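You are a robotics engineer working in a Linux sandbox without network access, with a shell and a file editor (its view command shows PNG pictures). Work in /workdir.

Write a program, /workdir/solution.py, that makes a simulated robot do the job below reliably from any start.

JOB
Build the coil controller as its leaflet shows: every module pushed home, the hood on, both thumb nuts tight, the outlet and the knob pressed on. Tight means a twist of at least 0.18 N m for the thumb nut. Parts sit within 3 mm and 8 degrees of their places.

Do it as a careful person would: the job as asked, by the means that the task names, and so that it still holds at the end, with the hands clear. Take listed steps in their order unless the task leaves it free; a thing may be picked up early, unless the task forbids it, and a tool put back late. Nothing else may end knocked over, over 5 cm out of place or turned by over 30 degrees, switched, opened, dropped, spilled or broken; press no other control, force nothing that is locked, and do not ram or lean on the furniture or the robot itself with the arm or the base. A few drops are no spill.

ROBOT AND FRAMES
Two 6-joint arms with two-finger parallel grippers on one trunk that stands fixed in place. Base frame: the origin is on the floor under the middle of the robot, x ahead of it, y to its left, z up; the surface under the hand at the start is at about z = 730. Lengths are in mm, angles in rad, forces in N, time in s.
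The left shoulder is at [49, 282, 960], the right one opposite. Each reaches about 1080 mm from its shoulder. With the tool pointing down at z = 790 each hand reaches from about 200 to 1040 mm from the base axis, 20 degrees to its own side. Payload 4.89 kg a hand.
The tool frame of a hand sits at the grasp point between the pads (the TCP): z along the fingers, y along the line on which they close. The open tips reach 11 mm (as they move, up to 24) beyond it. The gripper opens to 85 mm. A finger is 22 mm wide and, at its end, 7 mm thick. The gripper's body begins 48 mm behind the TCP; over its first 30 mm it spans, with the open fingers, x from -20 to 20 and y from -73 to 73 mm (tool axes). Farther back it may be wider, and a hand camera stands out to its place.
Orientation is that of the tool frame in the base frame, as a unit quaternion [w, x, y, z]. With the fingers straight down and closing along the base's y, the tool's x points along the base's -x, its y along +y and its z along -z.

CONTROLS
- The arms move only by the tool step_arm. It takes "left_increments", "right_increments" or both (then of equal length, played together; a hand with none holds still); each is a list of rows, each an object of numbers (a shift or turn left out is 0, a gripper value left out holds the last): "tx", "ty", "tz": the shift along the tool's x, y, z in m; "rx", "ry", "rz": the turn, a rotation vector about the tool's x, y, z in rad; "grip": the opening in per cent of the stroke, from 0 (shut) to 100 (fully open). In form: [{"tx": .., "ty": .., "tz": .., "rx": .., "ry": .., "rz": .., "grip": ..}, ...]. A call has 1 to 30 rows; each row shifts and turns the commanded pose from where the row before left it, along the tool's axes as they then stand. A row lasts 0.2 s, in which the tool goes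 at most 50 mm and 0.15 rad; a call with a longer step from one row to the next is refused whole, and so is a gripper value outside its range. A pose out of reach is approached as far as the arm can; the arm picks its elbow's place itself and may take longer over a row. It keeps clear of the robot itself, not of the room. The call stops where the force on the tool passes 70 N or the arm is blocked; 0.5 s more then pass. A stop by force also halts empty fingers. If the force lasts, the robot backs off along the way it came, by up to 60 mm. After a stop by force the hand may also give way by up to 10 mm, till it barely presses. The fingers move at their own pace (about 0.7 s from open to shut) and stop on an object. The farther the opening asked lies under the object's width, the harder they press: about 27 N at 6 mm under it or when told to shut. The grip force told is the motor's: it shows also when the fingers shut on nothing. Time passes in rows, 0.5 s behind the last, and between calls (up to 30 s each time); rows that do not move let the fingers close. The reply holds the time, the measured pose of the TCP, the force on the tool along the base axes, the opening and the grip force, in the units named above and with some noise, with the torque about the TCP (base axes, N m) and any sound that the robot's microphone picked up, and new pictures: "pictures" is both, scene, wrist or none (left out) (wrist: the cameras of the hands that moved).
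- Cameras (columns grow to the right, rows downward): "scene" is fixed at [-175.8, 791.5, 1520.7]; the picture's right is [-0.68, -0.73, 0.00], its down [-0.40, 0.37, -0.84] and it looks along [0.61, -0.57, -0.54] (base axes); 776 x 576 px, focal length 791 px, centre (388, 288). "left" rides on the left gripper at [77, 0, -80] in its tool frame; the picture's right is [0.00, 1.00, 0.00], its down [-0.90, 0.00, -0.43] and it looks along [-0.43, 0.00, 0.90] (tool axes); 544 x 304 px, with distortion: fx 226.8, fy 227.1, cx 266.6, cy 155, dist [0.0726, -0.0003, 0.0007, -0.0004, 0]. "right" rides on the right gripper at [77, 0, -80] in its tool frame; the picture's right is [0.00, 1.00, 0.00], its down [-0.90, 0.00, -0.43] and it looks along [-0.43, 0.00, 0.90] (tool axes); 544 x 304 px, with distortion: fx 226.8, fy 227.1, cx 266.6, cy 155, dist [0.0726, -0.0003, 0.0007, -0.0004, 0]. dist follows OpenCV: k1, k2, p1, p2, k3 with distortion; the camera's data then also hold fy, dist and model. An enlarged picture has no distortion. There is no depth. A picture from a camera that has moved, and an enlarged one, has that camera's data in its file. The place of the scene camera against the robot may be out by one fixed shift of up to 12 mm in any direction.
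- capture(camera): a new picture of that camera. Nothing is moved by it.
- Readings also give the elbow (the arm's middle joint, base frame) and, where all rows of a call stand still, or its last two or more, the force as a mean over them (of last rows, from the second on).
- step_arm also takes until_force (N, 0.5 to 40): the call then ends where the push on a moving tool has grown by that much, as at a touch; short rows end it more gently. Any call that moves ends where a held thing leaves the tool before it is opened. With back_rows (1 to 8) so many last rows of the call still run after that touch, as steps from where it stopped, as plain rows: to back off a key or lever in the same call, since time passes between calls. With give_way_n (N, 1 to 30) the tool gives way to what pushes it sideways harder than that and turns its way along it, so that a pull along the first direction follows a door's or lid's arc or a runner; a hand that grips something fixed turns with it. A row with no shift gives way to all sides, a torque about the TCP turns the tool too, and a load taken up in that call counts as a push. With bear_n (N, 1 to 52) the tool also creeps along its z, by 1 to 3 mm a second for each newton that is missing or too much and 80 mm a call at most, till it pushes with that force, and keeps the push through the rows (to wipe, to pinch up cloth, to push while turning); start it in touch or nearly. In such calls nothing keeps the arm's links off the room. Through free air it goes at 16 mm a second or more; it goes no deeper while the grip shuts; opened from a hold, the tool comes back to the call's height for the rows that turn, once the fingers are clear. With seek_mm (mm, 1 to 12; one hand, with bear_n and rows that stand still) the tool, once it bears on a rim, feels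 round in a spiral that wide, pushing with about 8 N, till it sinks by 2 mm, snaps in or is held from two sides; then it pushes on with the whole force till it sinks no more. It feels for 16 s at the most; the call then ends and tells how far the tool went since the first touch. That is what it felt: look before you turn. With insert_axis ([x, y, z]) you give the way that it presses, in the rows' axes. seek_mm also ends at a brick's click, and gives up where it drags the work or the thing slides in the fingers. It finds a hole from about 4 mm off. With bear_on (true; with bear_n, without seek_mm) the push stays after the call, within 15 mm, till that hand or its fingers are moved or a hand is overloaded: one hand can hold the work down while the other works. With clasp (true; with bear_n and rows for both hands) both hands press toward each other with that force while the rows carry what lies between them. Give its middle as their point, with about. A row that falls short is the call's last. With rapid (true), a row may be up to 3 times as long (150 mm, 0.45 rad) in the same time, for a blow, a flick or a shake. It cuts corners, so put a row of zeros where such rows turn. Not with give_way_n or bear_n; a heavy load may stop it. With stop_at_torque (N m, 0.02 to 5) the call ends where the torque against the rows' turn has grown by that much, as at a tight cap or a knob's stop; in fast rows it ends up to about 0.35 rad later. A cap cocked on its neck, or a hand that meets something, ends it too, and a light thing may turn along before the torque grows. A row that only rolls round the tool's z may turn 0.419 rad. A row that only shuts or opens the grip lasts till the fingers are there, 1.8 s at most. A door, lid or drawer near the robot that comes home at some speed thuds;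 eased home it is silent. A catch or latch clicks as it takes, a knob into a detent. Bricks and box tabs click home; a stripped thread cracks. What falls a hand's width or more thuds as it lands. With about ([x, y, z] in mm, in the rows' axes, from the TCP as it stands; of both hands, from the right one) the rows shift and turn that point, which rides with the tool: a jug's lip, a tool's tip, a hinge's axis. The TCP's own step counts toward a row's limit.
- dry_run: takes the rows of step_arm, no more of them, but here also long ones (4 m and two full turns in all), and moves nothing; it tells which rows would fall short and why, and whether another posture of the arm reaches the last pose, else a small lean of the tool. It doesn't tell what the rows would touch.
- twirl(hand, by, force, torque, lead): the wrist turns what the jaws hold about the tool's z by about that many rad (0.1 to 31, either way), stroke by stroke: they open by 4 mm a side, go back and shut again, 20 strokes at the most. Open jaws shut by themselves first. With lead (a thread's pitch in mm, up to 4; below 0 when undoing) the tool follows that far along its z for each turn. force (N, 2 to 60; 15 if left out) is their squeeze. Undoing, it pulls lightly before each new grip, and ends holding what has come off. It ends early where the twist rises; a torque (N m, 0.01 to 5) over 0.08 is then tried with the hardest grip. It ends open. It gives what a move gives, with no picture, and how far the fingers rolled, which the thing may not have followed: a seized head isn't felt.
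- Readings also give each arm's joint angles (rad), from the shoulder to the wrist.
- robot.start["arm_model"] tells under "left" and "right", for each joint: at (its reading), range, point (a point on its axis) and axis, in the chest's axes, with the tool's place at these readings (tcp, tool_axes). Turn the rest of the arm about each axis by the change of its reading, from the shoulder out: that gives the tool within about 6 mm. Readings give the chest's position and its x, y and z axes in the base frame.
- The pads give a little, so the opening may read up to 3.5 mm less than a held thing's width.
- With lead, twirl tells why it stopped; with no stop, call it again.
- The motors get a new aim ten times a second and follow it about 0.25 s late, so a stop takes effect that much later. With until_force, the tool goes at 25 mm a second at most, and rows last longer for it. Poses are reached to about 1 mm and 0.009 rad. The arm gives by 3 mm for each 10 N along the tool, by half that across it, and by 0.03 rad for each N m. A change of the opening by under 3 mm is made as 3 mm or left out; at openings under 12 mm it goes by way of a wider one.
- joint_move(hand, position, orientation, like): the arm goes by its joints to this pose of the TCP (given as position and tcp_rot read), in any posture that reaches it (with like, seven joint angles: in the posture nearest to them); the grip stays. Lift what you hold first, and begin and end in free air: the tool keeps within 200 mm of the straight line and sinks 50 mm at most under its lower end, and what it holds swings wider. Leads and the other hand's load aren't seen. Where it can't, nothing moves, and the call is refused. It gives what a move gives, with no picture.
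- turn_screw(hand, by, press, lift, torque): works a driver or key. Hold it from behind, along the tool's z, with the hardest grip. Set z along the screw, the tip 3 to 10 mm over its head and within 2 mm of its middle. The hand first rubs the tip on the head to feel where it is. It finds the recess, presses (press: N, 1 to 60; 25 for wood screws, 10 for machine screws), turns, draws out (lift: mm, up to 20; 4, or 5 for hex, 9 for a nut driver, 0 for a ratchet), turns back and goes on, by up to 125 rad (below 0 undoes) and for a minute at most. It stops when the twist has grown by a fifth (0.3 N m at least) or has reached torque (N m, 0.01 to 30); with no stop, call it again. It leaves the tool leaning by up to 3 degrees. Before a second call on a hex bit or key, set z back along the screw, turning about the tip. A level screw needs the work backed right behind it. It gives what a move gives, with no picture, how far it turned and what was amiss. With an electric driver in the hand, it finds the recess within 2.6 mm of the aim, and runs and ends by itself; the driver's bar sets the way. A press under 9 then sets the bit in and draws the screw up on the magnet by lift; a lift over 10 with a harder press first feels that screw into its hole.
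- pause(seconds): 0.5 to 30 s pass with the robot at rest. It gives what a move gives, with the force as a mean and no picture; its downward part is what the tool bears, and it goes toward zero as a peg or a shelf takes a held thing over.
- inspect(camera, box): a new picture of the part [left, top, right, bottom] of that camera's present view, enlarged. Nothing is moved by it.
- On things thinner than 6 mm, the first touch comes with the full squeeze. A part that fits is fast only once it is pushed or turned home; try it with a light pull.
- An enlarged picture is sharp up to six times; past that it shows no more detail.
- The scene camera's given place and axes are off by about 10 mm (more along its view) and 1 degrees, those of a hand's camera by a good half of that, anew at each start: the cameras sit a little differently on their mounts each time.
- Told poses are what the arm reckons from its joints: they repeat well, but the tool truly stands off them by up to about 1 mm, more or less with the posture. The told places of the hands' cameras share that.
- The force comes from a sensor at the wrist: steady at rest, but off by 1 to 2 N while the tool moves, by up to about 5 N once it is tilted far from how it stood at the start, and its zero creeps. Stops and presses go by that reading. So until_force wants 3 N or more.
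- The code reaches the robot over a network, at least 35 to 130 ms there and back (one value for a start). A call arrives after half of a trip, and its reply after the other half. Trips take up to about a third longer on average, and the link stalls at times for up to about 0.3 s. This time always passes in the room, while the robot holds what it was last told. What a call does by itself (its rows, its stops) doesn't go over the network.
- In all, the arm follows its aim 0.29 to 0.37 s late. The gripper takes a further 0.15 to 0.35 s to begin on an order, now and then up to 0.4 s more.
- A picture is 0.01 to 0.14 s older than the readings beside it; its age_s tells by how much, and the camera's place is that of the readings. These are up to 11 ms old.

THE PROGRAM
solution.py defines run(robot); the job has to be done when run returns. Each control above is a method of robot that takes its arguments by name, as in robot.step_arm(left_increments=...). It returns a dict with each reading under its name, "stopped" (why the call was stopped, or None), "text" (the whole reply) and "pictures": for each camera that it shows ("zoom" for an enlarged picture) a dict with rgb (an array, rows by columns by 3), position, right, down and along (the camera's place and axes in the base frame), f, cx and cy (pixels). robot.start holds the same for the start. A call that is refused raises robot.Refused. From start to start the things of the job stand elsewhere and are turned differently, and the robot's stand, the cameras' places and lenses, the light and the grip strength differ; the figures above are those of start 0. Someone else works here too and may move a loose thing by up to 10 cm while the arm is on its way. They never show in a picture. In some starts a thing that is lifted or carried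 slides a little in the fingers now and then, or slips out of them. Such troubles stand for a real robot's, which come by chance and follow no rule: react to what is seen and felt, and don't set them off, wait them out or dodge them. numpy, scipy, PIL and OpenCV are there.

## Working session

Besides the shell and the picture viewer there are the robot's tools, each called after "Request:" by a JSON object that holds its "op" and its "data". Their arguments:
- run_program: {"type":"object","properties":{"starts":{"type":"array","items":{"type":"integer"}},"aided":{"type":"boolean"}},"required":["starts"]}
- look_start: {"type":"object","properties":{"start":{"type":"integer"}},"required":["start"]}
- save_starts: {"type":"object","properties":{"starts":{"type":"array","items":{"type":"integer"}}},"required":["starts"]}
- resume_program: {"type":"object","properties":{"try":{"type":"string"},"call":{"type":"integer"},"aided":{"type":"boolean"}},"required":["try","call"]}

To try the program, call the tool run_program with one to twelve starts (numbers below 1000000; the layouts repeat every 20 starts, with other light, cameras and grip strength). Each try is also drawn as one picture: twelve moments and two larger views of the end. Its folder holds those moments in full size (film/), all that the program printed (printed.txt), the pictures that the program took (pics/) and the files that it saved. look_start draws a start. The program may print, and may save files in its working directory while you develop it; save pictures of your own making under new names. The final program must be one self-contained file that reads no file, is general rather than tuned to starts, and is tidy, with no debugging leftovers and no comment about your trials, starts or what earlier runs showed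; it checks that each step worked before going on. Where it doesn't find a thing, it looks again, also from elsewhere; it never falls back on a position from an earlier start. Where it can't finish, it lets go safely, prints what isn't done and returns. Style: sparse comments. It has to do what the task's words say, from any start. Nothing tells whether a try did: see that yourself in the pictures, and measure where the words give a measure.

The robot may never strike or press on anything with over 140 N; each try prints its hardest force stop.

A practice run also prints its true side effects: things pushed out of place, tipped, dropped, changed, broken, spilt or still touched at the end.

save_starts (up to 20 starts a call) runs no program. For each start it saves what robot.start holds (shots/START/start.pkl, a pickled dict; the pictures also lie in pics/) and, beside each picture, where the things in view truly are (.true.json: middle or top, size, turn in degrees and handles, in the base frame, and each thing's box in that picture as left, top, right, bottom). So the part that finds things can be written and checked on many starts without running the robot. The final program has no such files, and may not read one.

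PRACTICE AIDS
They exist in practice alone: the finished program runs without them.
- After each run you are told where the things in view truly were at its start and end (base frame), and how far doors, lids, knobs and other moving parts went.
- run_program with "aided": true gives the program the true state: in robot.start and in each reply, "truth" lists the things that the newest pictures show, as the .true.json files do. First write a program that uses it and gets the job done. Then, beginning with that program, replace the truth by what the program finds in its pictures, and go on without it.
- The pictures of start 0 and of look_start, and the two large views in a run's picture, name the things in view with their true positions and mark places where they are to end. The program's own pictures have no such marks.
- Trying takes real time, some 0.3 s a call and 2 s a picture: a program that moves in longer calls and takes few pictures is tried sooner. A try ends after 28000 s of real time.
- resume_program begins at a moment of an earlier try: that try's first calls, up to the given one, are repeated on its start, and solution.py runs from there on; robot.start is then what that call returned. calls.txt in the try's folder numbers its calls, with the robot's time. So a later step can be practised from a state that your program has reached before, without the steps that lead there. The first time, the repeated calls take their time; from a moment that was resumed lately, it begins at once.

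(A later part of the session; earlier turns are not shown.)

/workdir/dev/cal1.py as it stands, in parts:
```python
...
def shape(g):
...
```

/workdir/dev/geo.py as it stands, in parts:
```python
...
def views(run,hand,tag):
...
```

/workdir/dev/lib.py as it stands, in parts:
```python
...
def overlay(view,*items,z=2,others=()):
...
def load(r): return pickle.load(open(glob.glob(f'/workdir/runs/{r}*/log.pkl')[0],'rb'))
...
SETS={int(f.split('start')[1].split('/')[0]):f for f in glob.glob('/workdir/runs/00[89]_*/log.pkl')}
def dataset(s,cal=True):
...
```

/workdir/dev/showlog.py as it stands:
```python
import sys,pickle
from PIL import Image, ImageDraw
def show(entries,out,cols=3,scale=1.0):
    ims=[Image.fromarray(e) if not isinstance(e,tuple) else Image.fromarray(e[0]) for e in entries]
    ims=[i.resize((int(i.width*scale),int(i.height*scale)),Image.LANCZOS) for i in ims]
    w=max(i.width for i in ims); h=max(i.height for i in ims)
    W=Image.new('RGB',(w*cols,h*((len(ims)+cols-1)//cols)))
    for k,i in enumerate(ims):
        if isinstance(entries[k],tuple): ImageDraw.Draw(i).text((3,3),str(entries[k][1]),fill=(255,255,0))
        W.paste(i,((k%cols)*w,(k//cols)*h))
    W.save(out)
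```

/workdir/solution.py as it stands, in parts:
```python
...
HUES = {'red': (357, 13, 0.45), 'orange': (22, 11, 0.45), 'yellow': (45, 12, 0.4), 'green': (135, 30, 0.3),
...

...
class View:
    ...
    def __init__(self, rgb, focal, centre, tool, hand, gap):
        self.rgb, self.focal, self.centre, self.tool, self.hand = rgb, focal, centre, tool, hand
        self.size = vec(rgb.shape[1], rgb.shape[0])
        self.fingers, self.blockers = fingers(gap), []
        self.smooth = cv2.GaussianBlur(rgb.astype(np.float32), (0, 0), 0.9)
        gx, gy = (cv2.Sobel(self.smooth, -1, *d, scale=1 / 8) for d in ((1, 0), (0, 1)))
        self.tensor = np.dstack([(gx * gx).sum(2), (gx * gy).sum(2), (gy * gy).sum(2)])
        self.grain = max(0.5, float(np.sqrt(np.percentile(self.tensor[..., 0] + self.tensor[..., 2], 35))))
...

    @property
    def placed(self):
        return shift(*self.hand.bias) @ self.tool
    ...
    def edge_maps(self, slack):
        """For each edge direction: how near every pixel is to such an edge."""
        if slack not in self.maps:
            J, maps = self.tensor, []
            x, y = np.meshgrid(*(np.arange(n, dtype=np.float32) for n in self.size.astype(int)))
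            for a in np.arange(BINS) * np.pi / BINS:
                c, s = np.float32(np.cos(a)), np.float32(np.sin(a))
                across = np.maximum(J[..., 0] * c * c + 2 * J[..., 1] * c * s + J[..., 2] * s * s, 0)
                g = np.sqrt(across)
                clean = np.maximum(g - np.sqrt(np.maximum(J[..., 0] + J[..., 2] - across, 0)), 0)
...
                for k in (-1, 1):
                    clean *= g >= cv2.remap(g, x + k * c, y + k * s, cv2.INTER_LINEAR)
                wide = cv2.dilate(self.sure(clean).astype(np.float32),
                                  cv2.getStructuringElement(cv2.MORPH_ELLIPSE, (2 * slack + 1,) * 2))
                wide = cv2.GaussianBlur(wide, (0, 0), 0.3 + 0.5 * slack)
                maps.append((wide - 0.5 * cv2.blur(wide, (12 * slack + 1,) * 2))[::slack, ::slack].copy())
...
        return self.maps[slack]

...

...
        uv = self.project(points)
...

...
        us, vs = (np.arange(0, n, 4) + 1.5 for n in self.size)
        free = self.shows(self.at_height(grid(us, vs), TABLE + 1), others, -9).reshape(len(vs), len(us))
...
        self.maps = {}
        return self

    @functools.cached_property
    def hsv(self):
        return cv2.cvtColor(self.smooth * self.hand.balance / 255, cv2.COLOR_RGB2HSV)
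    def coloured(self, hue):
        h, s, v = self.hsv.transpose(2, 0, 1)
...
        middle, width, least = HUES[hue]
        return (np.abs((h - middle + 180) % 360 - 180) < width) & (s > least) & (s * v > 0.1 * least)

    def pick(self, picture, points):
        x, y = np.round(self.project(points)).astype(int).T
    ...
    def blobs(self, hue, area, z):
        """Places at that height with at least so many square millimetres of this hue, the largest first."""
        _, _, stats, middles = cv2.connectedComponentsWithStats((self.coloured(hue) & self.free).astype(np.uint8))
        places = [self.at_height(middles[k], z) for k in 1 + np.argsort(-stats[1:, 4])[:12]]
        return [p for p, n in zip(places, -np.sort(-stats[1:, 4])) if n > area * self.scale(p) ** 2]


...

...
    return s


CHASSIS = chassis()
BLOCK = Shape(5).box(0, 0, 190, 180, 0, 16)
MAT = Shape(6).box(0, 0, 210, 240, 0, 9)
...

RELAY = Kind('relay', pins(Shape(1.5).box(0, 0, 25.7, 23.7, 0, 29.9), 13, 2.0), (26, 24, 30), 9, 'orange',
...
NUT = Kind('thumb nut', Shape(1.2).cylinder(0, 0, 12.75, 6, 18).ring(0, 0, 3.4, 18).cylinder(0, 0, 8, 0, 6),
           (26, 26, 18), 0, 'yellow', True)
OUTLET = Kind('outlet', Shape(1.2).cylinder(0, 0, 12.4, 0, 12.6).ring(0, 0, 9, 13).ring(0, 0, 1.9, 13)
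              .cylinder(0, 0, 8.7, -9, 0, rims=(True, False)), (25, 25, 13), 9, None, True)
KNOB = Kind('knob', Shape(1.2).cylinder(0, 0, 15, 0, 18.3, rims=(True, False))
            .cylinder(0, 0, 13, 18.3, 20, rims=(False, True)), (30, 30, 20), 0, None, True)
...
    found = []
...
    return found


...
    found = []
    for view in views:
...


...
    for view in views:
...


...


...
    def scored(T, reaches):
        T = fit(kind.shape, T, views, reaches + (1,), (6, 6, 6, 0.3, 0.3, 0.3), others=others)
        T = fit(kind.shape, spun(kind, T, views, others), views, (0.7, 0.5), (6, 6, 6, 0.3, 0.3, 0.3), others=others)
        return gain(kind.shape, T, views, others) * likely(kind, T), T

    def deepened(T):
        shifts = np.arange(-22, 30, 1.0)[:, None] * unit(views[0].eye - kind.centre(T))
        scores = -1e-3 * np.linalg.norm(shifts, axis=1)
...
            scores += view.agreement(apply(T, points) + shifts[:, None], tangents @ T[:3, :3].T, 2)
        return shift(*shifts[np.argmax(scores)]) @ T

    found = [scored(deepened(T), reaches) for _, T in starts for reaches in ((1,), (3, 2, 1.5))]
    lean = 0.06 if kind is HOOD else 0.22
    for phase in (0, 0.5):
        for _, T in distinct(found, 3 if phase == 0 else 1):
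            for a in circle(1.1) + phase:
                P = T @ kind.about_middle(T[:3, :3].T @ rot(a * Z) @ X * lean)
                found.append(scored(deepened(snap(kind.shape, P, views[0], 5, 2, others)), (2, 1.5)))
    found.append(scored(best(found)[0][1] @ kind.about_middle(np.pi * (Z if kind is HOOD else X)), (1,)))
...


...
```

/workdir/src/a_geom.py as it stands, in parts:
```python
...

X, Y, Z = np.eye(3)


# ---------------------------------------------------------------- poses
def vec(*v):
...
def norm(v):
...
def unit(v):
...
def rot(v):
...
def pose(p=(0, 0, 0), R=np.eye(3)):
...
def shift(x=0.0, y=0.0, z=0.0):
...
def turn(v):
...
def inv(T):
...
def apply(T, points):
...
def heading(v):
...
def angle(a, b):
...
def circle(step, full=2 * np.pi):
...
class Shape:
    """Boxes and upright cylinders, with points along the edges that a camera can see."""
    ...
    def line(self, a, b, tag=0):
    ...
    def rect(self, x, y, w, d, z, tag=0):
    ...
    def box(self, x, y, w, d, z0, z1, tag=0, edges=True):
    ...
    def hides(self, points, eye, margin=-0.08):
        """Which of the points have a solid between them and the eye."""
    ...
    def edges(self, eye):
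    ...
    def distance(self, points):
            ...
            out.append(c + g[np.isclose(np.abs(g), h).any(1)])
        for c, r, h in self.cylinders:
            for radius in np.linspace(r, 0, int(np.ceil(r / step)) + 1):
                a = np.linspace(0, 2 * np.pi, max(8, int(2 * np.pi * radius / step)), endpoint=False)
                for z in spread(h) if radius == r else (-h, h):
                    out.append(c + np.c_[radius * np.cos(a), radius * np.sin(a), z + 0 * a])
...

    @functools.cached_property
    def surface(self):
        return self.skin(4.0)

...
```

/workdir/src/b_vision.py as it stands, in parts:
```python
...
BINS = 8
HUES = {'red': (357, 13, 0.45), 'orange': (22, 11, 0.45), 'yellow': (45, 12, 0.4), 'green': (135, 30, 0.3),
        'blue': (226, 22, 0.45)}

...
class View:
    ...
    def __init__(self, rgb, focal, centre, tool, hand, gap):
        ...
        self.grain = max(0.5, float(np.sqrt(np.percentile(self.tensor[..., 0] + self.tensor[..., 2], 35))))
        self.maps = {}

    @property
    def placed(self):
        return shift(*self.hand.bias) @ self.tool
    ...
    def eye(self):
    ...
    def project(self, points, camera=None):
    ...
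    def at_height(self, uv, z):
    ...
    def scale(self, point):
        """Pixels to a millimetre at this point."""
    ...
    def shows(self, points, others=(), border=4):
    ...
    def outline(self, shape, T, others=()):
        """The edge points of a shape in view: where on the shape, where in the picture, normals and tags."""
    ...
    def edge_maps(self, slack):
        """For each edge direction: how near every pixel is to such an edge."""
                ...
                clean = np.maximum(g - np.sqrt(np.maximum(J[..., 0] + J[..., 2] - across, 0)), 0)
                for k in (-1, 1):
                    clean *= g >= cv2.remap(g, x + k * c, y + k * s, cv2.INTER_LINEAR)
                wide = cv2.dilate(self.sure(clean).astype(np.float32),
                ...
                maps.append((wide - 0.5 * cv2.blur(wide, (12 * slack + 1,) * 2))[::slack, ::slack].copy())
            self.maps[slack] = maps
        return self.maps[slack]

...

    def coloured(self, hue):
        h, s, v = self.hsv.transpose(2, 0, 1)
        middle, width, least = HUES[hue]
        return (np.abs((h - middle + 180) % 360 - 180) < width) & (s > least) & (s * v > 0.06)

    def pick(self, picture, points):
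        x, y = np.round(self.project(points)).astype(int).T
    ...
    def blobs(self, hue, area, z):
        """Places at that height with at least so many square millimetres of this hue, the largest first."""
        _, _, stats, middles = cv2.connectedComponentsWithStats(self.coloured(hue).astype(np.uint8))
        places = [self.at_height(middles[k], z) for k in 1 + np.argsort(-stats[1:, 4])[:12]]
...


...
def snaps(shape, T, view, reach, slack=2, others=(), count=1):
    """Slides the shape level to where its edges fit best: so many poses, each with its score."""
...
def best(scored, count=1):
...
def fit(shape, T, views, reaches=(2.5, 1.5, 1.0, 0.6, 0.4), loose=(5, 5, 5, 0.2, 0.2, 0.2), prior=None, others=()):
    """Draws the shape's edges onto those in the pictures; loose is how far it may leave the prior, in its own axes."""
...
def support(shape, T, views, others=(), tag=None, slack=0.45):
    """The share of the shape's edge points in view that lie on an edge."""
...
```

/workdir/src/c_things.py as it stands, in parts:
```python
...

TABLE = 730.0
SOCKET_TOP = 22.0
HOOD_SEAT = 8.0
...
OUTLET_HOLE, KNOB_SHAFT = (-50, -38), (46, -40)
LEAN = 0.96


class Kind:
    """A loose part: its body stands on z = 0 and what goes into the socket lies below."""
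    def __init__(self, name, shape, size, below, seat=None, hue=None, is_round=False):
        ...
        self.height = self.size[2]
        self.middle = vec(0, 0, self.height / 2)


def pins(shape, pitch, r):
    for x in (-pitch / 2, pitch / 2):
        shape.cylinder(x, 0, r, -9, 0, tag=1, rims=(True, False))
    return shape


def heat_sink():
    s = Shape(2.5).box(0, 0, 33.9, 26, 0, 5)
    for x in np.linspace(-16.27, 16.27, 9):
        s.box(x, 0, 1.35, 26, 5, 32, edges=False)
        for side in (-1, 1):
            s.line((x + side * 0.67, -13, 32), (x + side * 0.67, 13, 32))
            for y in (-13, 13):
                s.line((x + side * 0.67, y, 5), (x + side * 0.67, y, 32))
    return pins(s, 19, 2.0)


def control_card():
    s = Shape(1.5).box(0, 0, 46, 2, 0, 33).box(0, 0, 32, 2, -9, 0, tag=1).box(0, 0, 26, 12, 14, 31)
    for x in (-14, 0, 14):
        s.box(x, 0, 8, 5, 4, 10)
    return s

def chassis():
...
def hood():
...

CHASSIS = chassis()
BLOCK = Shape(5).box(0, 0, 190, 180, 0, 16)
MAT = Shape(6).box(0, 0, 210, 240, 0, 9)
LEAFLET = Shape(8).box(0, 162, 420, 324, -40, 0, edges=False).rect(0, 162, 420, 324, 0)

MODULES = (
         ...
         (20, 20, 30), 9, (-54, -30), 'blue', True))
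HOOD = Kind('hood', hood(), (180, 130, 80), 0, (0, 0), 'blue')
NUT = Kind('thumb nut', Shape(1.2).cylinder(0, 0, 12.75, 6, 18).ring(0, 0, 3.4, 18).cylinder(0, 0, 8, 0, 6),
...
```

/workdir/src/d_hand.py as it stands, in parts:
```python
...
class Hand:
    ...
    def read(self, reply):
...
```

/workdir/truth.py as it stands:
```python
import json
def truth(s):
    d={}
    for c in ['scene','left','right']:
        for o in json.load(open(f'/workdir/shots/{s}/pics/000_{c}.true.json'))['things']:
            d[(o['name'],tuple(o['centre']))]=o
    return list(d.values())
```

View /tmp/a.png

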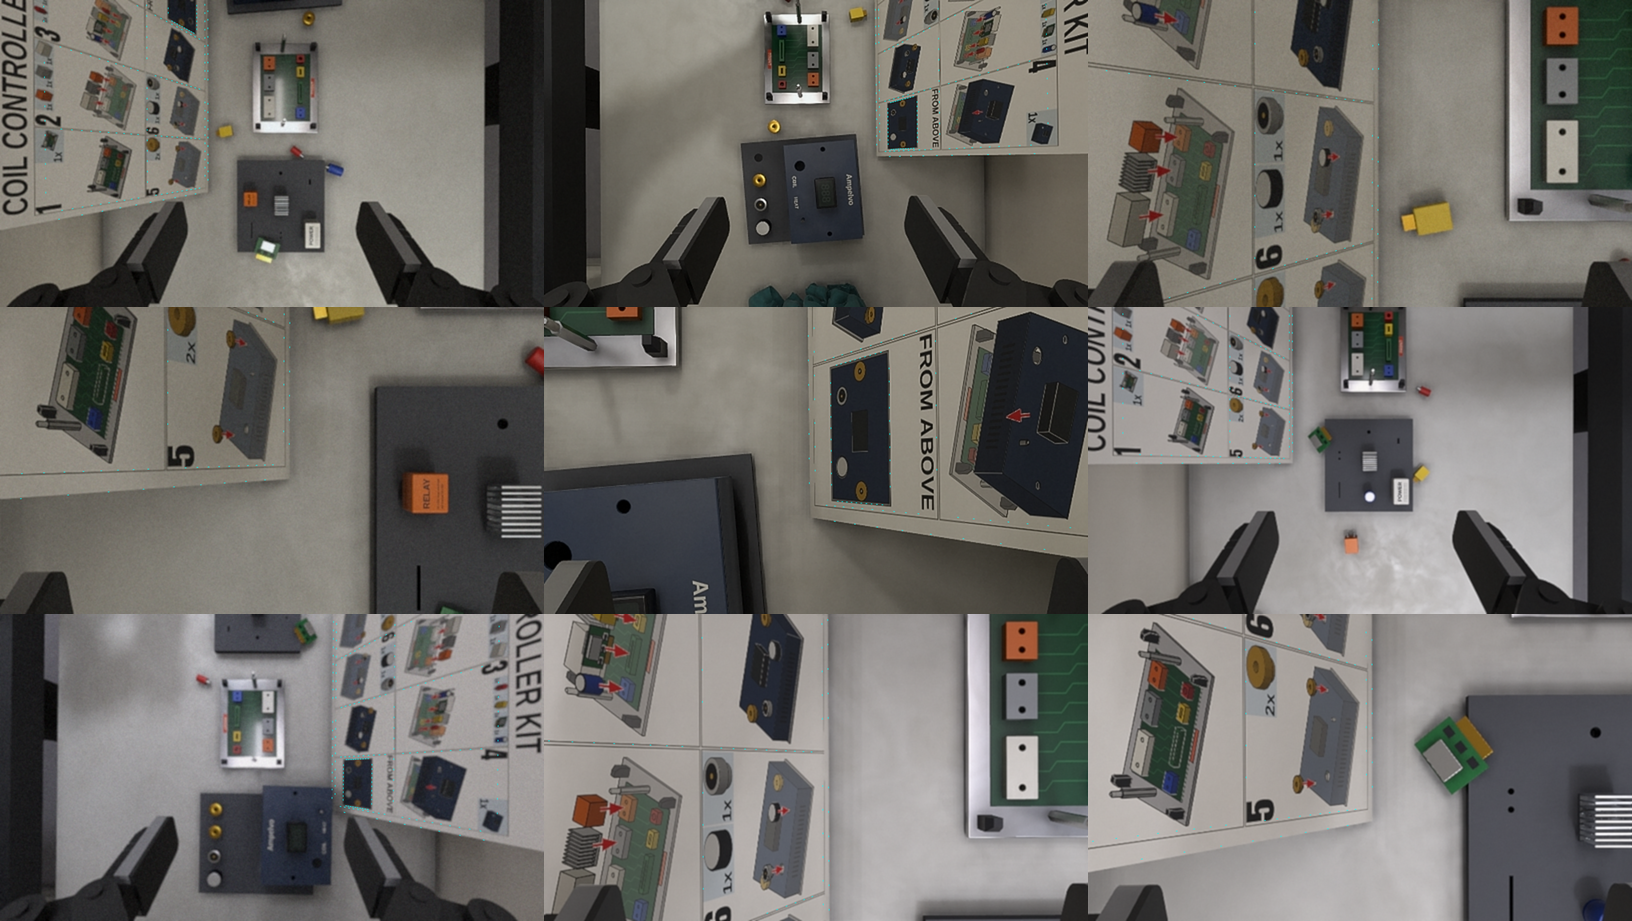

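```bash
cd /workdir; python3 - <<'E'
p='/workdir/src/b_vision.py'; s=open(p).read()
s=s.replace('''    @functools.cached_property
    def hsv(self):''','''    def agreement(self, points, tangents, slack):
        """The edge support of rows of points."""
        uv = self.project(points)
        along = self.project(points + tangents) - uv
        bins = np.round(np.arctan2(along[..., 0], -along[..., 1]) / np.pi * BINS).astype(int) % BINS
        x, y = np.moveaxis(np.clip(uv, 0, self.size - 1).astype(int) // slack, -1, 0)
        return (self.edge_maps(slack)[bins, y, x] * ((uv > 0) & (uv < self.size)).all(-1)).mean(-1)

    def cover(self, others):
        """Leaves the fingers and these things out of all searches."""
        grid = np.stack(np.meshgrid(np.arange(0, self.size[0], 4), np.arange(0, self.size[1], 4)), -1) + 1.5
        free = self.shows(self.at_height(grid.reshape(-1, 2), TABLE + 1), others, -9).reshape(grid.shape[:2])
        self.free = cv2.resize(cv2.erode(free.astype(np.uint8), None), self.rgb.shape[1::-1], interpolation=0) > 0
        self.maps = {}
        return self

    @functools.cached_property
    def hsv(self):''')
s=s.replace("        self.maps = {}\n\n    @property\n    def placed","        self.maps, self.free = {}, True\n\n    @property\n    def placed")
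s=s.replace("                for k in (-1, 1):\n                    clean *= g >=","                clean *= self.free\n                for k in (-1, 1):\n                    clean *= g >=")
s=s.replace("self.maps[slack] = maps\n","self.maps[slack] = np.array(maps)\n")
s=s.replace("cv2.connectedComponentsWithStats(self.coloured(hue).astype(np.uint8))","cv2.connectedComponentsWithStats((self.coloured(hue) & self.free).astype(np.uint8))")
s=s.replace("'blue': (226, 22, 0.45)}","'blue': (226, 22, 0.45)}")
s=s.replace("    def coloured(self, hue):\n        h, s, v = self.hsv.transpose(2, 0, 1)\n","    def coloured(self, hue):\n        h, s, v = self.hsv.transpose(2, 0, 1)\n        if hue is None:\n            return (s < 0.3) | (s * v < 0.06)\n")
open(p,'w').write(s)
p='/workdir/src/c_things.py'; s=open(p).read()
s=s.replace("TABLE = 730.0\n","").replace("LEAN = 0.96\n","")
s=s.replace("LEAFLET = Shape(8).box(0, 162, 420, 324, -40, 0, edges=False).rect(0, 162, 420, 324, 0)\n","LEAFLET = leaflet()\nLEAFLET_LEAN = pose((0, 0, 7), rot(1.04 * X))\n")
s=s.replace("CHASSIS = chassis()",'''def leaflet():
    s = Shape(12).box(0, 145, 420, 304, -12, 0, edges=False).rect(0, 148, 420, 297, 0).rect(151, 62, 91, 64, 0)
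    for x in np.linspace(-200, 200, 5):
        s.line((x, 8, 0), (x, 258, 0))
    for y in (8, 133, 258):
        s.line((-200, y, 0), (200, y, 0))
    return s


CHASSIS = chassis()''')
s=s.replace("        self.middle = vec(0, 0, self.height / 2)\n",'''        self.middle = vec(0, 0, self.height / 2)

    def centre(self, T):
        return apply(T, self.middle)

    def about_middle(self, v):
        return shift(*self.middle) @ turn(v) @ shift(*-self.middle)

    @functools.lru_cache(None)
    def rests(self, fine):
        """The poses in which it can stand or lie, with its middle over the origin."""
        step = (4.0 if self.size[0] < 100 else 8.0) / fine / (norm(self.size) / 2)
        ends = circle(9 if self.is_round else step, np.pi)
        if self.size[0] > 100:
            faces = [(np.zeros(3), circle(step))]
        else:
            faces = [(np.zeros(3), ends), (np.pi * X, ends), (np.pi / 2 * X, circle(step))]
            faces += [] if self.is_round or self.size[0] > 3 * self.size[1] else [(np.pi / 2 * Y, circle(step))]
        poses = []
        for v, yaws in faces:
            T = turn(v) @ shift(*-self.middle)
            low = apply(T, self.shape.corners)[:, 2].min() if v.any() else T[2, 3]
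            poses += [pose(-low * Z, rot(a * Z)) @ T for a in yaws]
        return poses
''')
s=s.replace("HOOD = Kind('hood', hood(), (180, 130, 80), 0, (0, 0), 'blue')","HOOD = Kind('hood', hood(), (180, 130, 80), 0, (0, 0), 'slate')")
open(p,'w').write(s)
p='/workdir/src/a_geom.py'; s=open(p).read()
s=s.replace("X, Y, Z = np.eye(3)\n","X, Y, Z = np.eye(3)\nTABLE = 730.0\n")
open(p,'w').write(s)
p='/workdir/src/b_vision.py'; s=open(p).read()
s=s.replace("'blue': (226, 22, 0.45)}","'blue': (226, 22, 0.45), 'slate': (224, 25, 0.2)}").replace("& (s * v > 0.06)\n\n    def pick","& (s * v > 0.1 * least)\n\n    def pick")
open(p,'w').write(s)
E
cat > src/c_zfind.py <<'E'
# ---------------------------------------------------------------- finding things in pictures

def scan(shape, poses, view, slack, count):
    """The best fits anywhere in a view from straight above, at most one for each place."""
    start = shift(*view.at_height(view.size / 2, TABLE))
    found = []
    for score, T in best([x for P in poses for x in snaps(shape, start @ P, view, 2000, slack, count=count)], 400):
        if len(found) < count and all(norm((T - P)[:2, 3]) > 25 for _, P in found):
            found.append((score, T))
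    return found


def find_flat(shape, views, full):
    """A big thing that stands level on the table."""
    found = []
    for view in views:
        for _, T in scan(shape, [turn(a * Z) for a in circle(0.06, full)], view, 1, 3):
            T = best([x for a in (-0.03, 0, 0.03) for x in snaps(shape, T @ turn(a * Z), view, 16, 1)])[0][1]
            T = fit(shape, T, views, (5, 3, 2), (9, 9, 0.1, 1e-3, 1e-3, 0.1))
            found.append((support(shape, T, views), T))
    return best(found)[0]


def find_leaflet(views, behind):
    shifts = np.stack(np.meshgrid(np.arange(60, 400, 10), np.arange(-320, 320, 10), [0]), -1).reshape(-1, 3)
    found = []
    for a in np.arange(-0.5, 0.51, 0.05):
        T = pose(behind, rot((a - np.pi / 2) * Z)) @ LEAFLET_LEAN
        points, tangents = apply(T, LEAFLET.points[::3]) + shifts[:, None], LEAFLET.tangents[::3] @ T[:3, :3].T
        scores = sum(view.agreement(points, tangents, 2) for view in views)
        found += [(scores[k], shift(*shifts[k]) @ T) for k in np.argsort(-scores)[:6]]
    found = [fit(LEAFLET, T, views, (7, 5, 3, 2), (9, 4, 4, 0.01, 0.03, 0.03)) for _, T in best(found, 16)]
    return best((support(LEAFLET, T, views), T) for T in found)[0]


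def likeness(kind, T, views, others=()):
    """The share of the part's body that shows its colour, in the view that shows most."""
    points = kind.shape.surface
    points = points[points[:, 2] > 0][::1 + len(points) // 200]
    shares = [0.0]
    for view in views:
        seen = apply(T, points[~kind.shape.hides(points, apply(inv(T), view.eye))])
        seen = seen[view.shows(seen, others)]
        if len(seen):
            shares.append(view.pick(view.coloured(kind.hue), seen + 0.2 * (kind.centre(T) - seen)).mean())
    return max(shares)


def gain(shape, T, views, others=()):
    """Grows with every edge that the pose explains, and falls with every one that it gets wrong."""
    count = sum(len(view.outline(shape, T, others)[0]) for view in views)
    return (support(shape, T, views, others) - 0.3) * np.sqrt(count)


def guesses(kind, place, view, others, reach, count):
    """Poses near this place on the ground that fit one view, no two alike."""
    slack = int(np.clip(round(view.scale(place) * (1.1 if kind is not HOOD else 2)), 1, 5))
    found = []
    for P in kind.rests(1.5):
        score, T = snaps(kind.shape, shift(*place) @ P, view, reach, slack, others)[0]
        found.append((score, T))
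    kept = []
    for score, T in best(found, 60):
        if len(kept) < count and all(abs(T[:3, 0] @ P[:3, 0]) < 0.96 or T[:3, 2] @ P[:3, 2] < 0.96 for P in kept):
            kept.append(T)
    return kept


def measure(kind, starts, views, others):
    """The pose that fits all views best, from guesses that fit the first."""
    def scored(T):
        T = fit(kind.shape, T, views, (3, 2, 1.5, 1, 0.7, 0.5), (6, 6, 6, 0.3, 0.3, 0.3), others=others)
        return gain(kind.shape, T, views, others), T

    found = []
    for T in starts:
        shifts = np.arange(-22, 30, 1.5)[:, None] * unit(views[0].eye - kind.centre(T))
        scores = np.zeros(len(shifts))
        for view in views[1:]:
            points, tangents, _ = kind.shape.edges(apply(inv(T), view.eye))
            scores += view.agreement(apply(T, points) + shifts[:, None], tangents @ T[:3, :3].T, 3)
        found.append(scored(shift(*shifts[np.argmax(scores)]) @ T if views[1:] else T))
    lean = 0.07 if kind is HOOD else 0.25
    for _ in range(2):
        for _, T in best(found, 2):
            if support(kind.shape, T, views, others) < 0.75:
                found += [scored(T @ kind.about_middle(T[:3, :3].T @ rot(a * Z) @ X * lean)) for a in circle(1.1)]
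    return best(found)[0][1]
E
cat > /tmp/u.py <<'E'
import sys; sys.path.insert(0,'/workdir/dev')
from lib import *
out={}
for s in sorted(SETS):
    D,C=dataset(s); t={o['name']:o for o in truth(s)}; t0=time.time()
    O=D['over','left']+D['over','right']
    sl,Lf=find_leaflet(O,C[:3,3]); t1=time.time()
    for v in O: v.cover([(LEAFLET,Lf),(CHASSIS,C)])
    sb,B=find_flat(BLOCK,O,np.pi); sm,Mt=find_flat(MAT,O,np.pi); t2=time.time()
    B2=fit(BLOCK,B,D['tile','left'],(2,1.5,1),(3,3,.1,1e-3,1e-3,.05))
    e=lambda T,n:((T[:2,3]-t[n]['centre'][:2]).round(1),round(float((np.degrees(heading(T[:,0]))-t[n]['yaw']+90)%180-90),1))
    print(s,'leaf',round(sl,2),(Lf[:3,3]-C[:3,3]).round(),round(heading(Lf[:,0]),2),'block',round(sb,2),*e(B,'module block'),e(B2,'module block')[0],'mat',round(sm,2),*e(Mt,'hood mat'),round(t1-t0,1),round(t2-t1,1))
    out[s]=(Lf,B2,Mt)
pickle.dump(out,open('/tmp/big.pkl','wb'))
E
python3 /tmp/u.py
```

```text
0 leaf 0.58 [164.   7.   7.] -1.57 block 0.83 [ 0.4 -0.9] 0.2 [0.3 0.2] mat 0.72 [ 0.6 -0.2] 0.2 1.5 1.5
1 leaf 0.58 [174.  22.   6.] -1.59 block 0.82 [ 0.9 -1.4] 0.1 [0.1 0.3] mat 0.71 [-0.8 -0.5] -0.1 1.4 1.6
2 leaf 0.73 [168.   1.   7.] -1.57 block 0.8 [0.4 1.5] -0.1 [-1.1  1.9] mat 0.68 [-0.6  1.5] 0.4 1.3 1.5
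3 leaf 0.69 [177.  -1.   9.] -1.56 block 0.8 [ 0.5 -0.3] -0.0 [-0.5  0.8] mat 0.7 [-0.   0.9] -0.0 1.3 1.5
5 leaf 0.69 [160.  -0.  12.] -1.57 block 0.88 [-1.3 -0. ] 0.1 [-0.8  0.8] mat 0.72 [-0.9  0.4] -0.4 1.4 1.5
6 leaf 0.7 [167.  48.   7.] -1.56 block 0.9 [ 1.1 -1.5] -0.1 [ 0.1 -0.4] mat 0.77 [ 0.2 -1.5] -0.4 1.4 1.5
8 leaf 0.66 [163.  88.   8.] -1.57 block 0.78 [ 1.  -1.4] 0.1 [0.2 0. ] mat 0.7 [ 0.9 -0.1] -0.4 1.4 1.5
9 leaf 0.66 [172.  -5.  10.] -1.55 block 0.85 [ 0.2 -0.8] 0.1 [-0.6  0.4] mat 0.68 [-0.5  0.3] 0.5 1.4 1.5
12 leaf 0.58 [177.  55.   7.] -1.6 block 0.88 [ 1.1 -1.2] -0.0 [0.3 0.3] mat 0.65 [ 0.5 -0.2] 0.1 1.4 1.5
14 leaf 0.54 [169.  30.   5.] -1.57 block 0.81 [0.2 0.2] 0.1 [-0.3  0.7] mat 0.63 [0.1 0.8] -0.2 1.3 1.5
15 leaf 0.73 [177.  19.   9.] -1.58 block 0.89 [ 0.1 -0.2] 0.1 [-0.4  0.3] mat 0.69 [-0.2  0.6] -0.3 1.3 1.5
16 leaf 0.58 [178. -25.   7.] -1.57 block 0.82 [ 0.6 -1.5] 0.2 [-0.3 -0.3] mat 0.71 [-0.5 -0.8] 0.3 1.4 1.6
17 leaf 0.66 [168. -39.  10.] -1.56 block 0.84 [ 1.1 -0.4] -0.2 [-0.1  0.7] mat 0.62 [0.2 0.8] -0.1 1.5 1.6
19 leaf 0.59 [168.  31.   9.] -1.63 block 0.91 [ 1.2 -0.3] -0.0 [0.1 0.6] mat 0.68 [ 0.1 -0.6] -0.4 1.4 1.6
```

```bash
cd /workdir; cat >> dev/lib.py <<'E'
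KINDS={k.name:k for k in MODULES}; KINDS.update({'plug-in fuse':KINDS['fuse'],'thumb nut':NUT,'coil outlet':OUTLET,'heat knob':KNOB,'controller hood':HOOD})
def boxcentre(kind,T): return apply(T,(0,0,(kind.height-kind.below)/2))
def ground(p,fixed):
    P=np.concatenate([apply(T,s.surface) for s,T in fixed]); P=P[np.linalg.norm((P-p)[:,:2],axis=1)<4]
    return vec(p[0],p[1],max([TABLE,*P[:,2]]))
E
cat > /tmp/m.py <<'E'
import sys; sys.path.insert(0,'/workdir/dev')
from lib import *
from multiprocessing import Pool
BIG=pickle.load(open('/tmp/big.pkl','rb'))
def one(s):
    D,C=dataset(s); Lf,B,Mt=BIG[s]; fixed=[(BLOCK,B),(MAT,Mt),(CHASSIS,C)]; T_={(o['name'],tuple(o['centre'])):o for o in truth(s)}; out=[]
    for key,V in D.items():
        if isinstance(key[1],str): continue
        kind=KINDS[key[0]]; t0=time.time(); p=V[0].at_height(V[0].size/2,key[1][2]); g=ground(p,fixed)
        others=[(sh,T) for sh,T in fixed if sh.distance(apply(inv(T),g[None]))[0]<60]
        G=guesses(kind,g,V[0],others,20,8); t1=time.time()
        T=measure(kind,G,V,others); e=boxcentre(kind,T)-key[1]; tilt=np.degrees(angle(T[:3,2],Z))
        out.append((s,key[0],e,tilt,T_[key]['tilt'],[support(kind.shape,T,[v],others) for v in V],likeness(kind,T,V,others),t1-t0,time.time()-t1,T,[overlay(v,(kind.shape,T),z=1,others=others) for v in V]))
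    return out
R=sum(Pool(2).map(one,sorted(SETS)),[]); pickle.dump(R,open('/tmp/m.pkl','wb'))
bad=[]
for n in sorted({r[1] for r in R}):
    r=[x for x in R if x[1]==n]; ok=[x for x in r if norm(x[2])<2.5 and abs(x[3]-x[4])<4]; bad+=[x for x in r if not any(x is y for y in ok)]
    print(n,len(ok),'/',len(r),'rms',np.sqrt(np.mean([x[2]**2 for x in ok],0)).round(2),'sup min',np.min([x[5] for x in ok],0).round(2),'mean',np.mean([x[5] for x in ok],0).round(2),'like',np.percentile([x[6] for x in ok],(0,50)).round(2),'t',np.mean([x[7:9] for x in r],0).round(2))
for x in bad: print(x[0],x[1],x[2].round(1),round(x[3]),x[4],np.round(x[5],2),round(x[6],2))
if bad: show([(i[:,122:422],f'{x[0]} {x[1]}') for x in bad[:9] for i in x[10]],'/tmp/a.png',6,0.9)
E
OMP_NUM_THREADS=1 python3 /tmp/m.py
```

```text
capacitor 14 / 14 rms [0.42 0.53 0.63] sup min [0.62 0.6 ] mean [0.7  0.75] like [0.6 1. ] t [0.09 0.65]
coil outlet 14 / 14 rms [0.34 0.55 0.34] sup min [0.73 0.76] mean [0.88 0.82] like [0.86 1.  ] t [0.08 0.4 ]
control card 14 / 14 rms [0.48 0.44 0.66] sup min [0.47 0.8 ] mean [0.65 0.84] like [0.21 0.24] t [0.22 0.7 ]
controller hood 14 / 14 rms [0.5  0.62 0.97] sup min [0.58 0.58] mean [0.72 0.71] like [0.78 0.87] t [0.2  0.73]
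heat knob 14 / 14 rms [0.61 0.51 0.48] sup min [0.84 0.88] mean [0.9  0.91] like [1. 1.] t [0.08 0.3 ]
heat sink 13 / 14 rms [0.32 0.45 0.6 ] sup min [0.75 0.74] mean [0.85 0.82] like [1. 1.] t [0.42 0.67]
plug-in fuse 14 / 14 rms [0.53 0.54 0.93] sup min [0.73 0.59] mean [0.79 0.73] like [1. 1.] t [0.07 0.42]
power module 13 / 14 rms [0.31 0.43 0.42] sup min [0.69 0.76] mean [0.88 0.9 ] like [1. 1.] t [0.24 0.26]
probe module 14 / 14 rms [0.5  0.48 0.66] sup min [0.68 0.72] mean [0.85 0.82] like [1. 1.] t [0.12 0.26]
relay 14 / 14 rms [0.39 0.53 0.48] sup min [0.7  0.62] mean [0.82 0.82] like [1. 1.] t [0.19 0.45]
thumb nut 27 / 28 rms [0.36 0.55 0.46] sup min [0.72 0.6 ] mean [0.83 0.72] like [0.76 0.84] t [0.08 0.47]
16 heat sink [ 2.7 -5.4 -7. ] 6 90 [0.85 0.8 ] 1.0
16 power module [-0.3  0.4  8. ] 179 0 [0.78 0.69] 1.0
12 thumb nut [-0.  -1.6 -0.2] 16 4 [0.72 0.71] 0.98
```

View /tmp/a.png

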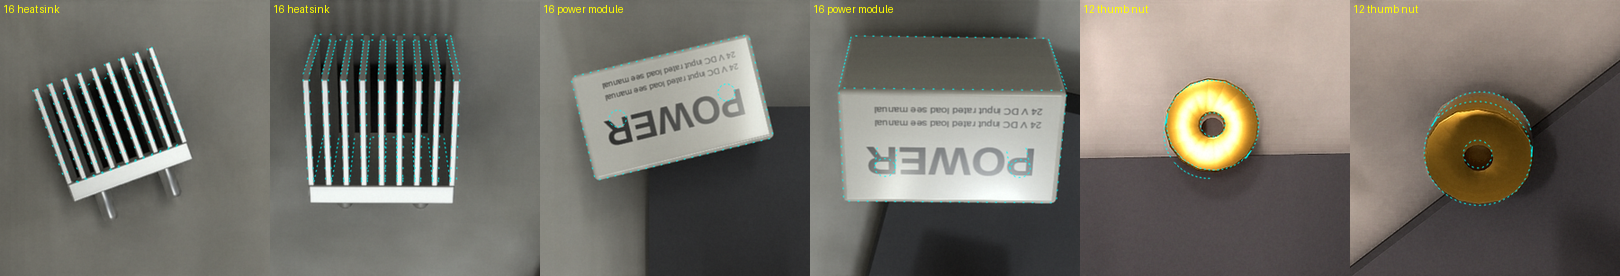

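```bash
cd /workdir; cat > /tmp/u.py <<'E'
import sys; sys.path.insert(0,'/workdir/dev')
from lib import *
BIG=pickle.load(open('/tmp/big.pkl','rb'))
for s,n in ((16,'heat sink'),(16,'power module')):
    D,C=dataset(s); Lf,B,Mt=BIG[s]; fixed=[(BLOCK,B),(MAT,Mt),(CHASSIS,C)]
    key=[k for k in D if k[0]==n][0]; V=D[key]; kind=KINDS[n]; p=V[0].at_height(V[0].size/2,key[1][2]); g=ground(p,fixed); print(g)
    others=[(sh,T) for sh,T in fixed if sh.distance(apply(inv(T),g[None]))[0]<60]
    for T in guesses(kind,g,V[0],others,20,8):
        P=measure(kind,[T],V,others)
        print(T[:3,2],T[:3,0],boxcentre(kind,T)-key[1],round(snaps(kind.shape,T,V[0],2,4,others)[0][0],2),'->',boxcentre(kind,P)-key[1],P[:3,2],round(support(kind.shape,P,V,others),2),round(gain(kind.shape,P,V,others),1))
E
python3 /tmp/u.py
```

```text
[780.732  99.026 730.   ]
[0. 0. 1.] [0.957 0.29  0.   ] [ 2.354 -5.598 -1.5  ] 0.55 -> [ 2.742 -5.42  -6.984] [ 0.029 -0.099  0.995] 0.82 13.8
[ 0.295 -0.956  0.   ] [0.956 0.295 0.   ] [0.389 0.376 0.   ] 0.55 -> [ 0.546  0.173 -0.655] [ 0.348 -0.936  0.053] 0.83 15.3
[0.956 0.295 0.   ] [ 0.  0. -1.] [-1.068 -6.872  3.95 ] 0.51 -> [-0.569 -5.985 -1.172] [0.933 0.34  0.12 ] 0.65 10.1
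[-0.94  -0.342  0.   ] [-0. -0. -1.] [ 7.46  -4.008  3.95 ] 0.54 -> [ 5.695 -3.538 -5.663] [-0.937 -0.344  0.06 ] 0.63 8.9
[ 0.365 -0.931  0.   ] [ 0. -0. -1.] [-2.151 -0.443  3.95 ] 0.53 -> [-3.071 -2.055 -4.136] [ 0.34  -0.936  0.086] 0.51 6.0
[-0.342  0.94   0.   ] [-0.94  -0.342  0.   ] [  5.264 -13.113   0.   ] 0.49 -> [  5.191 -12.582  -0.296] [-0.341  0.94  -0.005] 0.73 11.7
[0. 0. 1.] [0.831 0.556 0.   ] [ 5.18  -5.585 -1.5  ] 0.49 -> [ 5.182 -5.294 -9.772] [ 0.014 -0.034  0.999] 0.45 4.0
[ 0. -0. -1.] [0.957 0.29  0.   ] [ 3.135 -5.474  7.5  ] 0.46 -> [ 3.081 -5.98   8.778] [ 0.014 -0.052 -0.999] 0.73 8.6
[749.796 239.294 746.008]
[0. 0. 1.] [0.969 0.245 0.   ] [-0.274 -0.115  0.008] 0.71 -> [-0.316  0.59  -0.866] [ 0.001 -0.023  1.   ] 0.77 6.6
[ 0. -0. -1.] [0.969 0.245 0.   ] [-0.283 -0.033  8.908] 0.61 -> [-0.313  0.388  8.02 ] [ 0.003  0.024 -1.   ] 0.73 7.0
[ 0.249 -0.969  0.   ] [0.969 0.249 0.   ] [-0.405  2.077  2.858] 0.42 -> [-1.257  5.553  5.489] [ 0.226 -0.973  0.05 ] 0.55 3.8
[ 0.228 -0.974  0.   ] [ 0. -0. -1.] [ 7.363  3.943 12.858] 0.37 -> [7.567 5.468 4.496] [ 0.231 -0.973 -0.031] 0.37 1.0
[0.969 0.249 0.   ] [ 0.  0. -1.] [ 3.158 -6.79  12.858] 0.43 -> [ 3.4   -4.984 31.933] [0.97  0.224 0.098] 0.42 1.9
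[-0.208  0.978  0.   ] [-0.978 -0.208  0.   ] [-1.229  4.854  2.858] 0.4 -> [ 0.098  3.932 -9.209] [-0.236  0.97  -0.063] 0.45 2.6
[0. 0. 1.] [-0.245  0.969  0.   ] [11.864 -7.59   0.008] 0.52 -> [ 13.709 -11.808   8.043] [-0.162  0.273  0.948] 0.55 3.3
[-0.957 -0.289  0.   ] [-0. -0. -1.] [-2.137  0.87  12.858] 0.38 -> [-4.026  0.965  7.329] [-0.969 -0.239  0.069] 0.4 1.4
```

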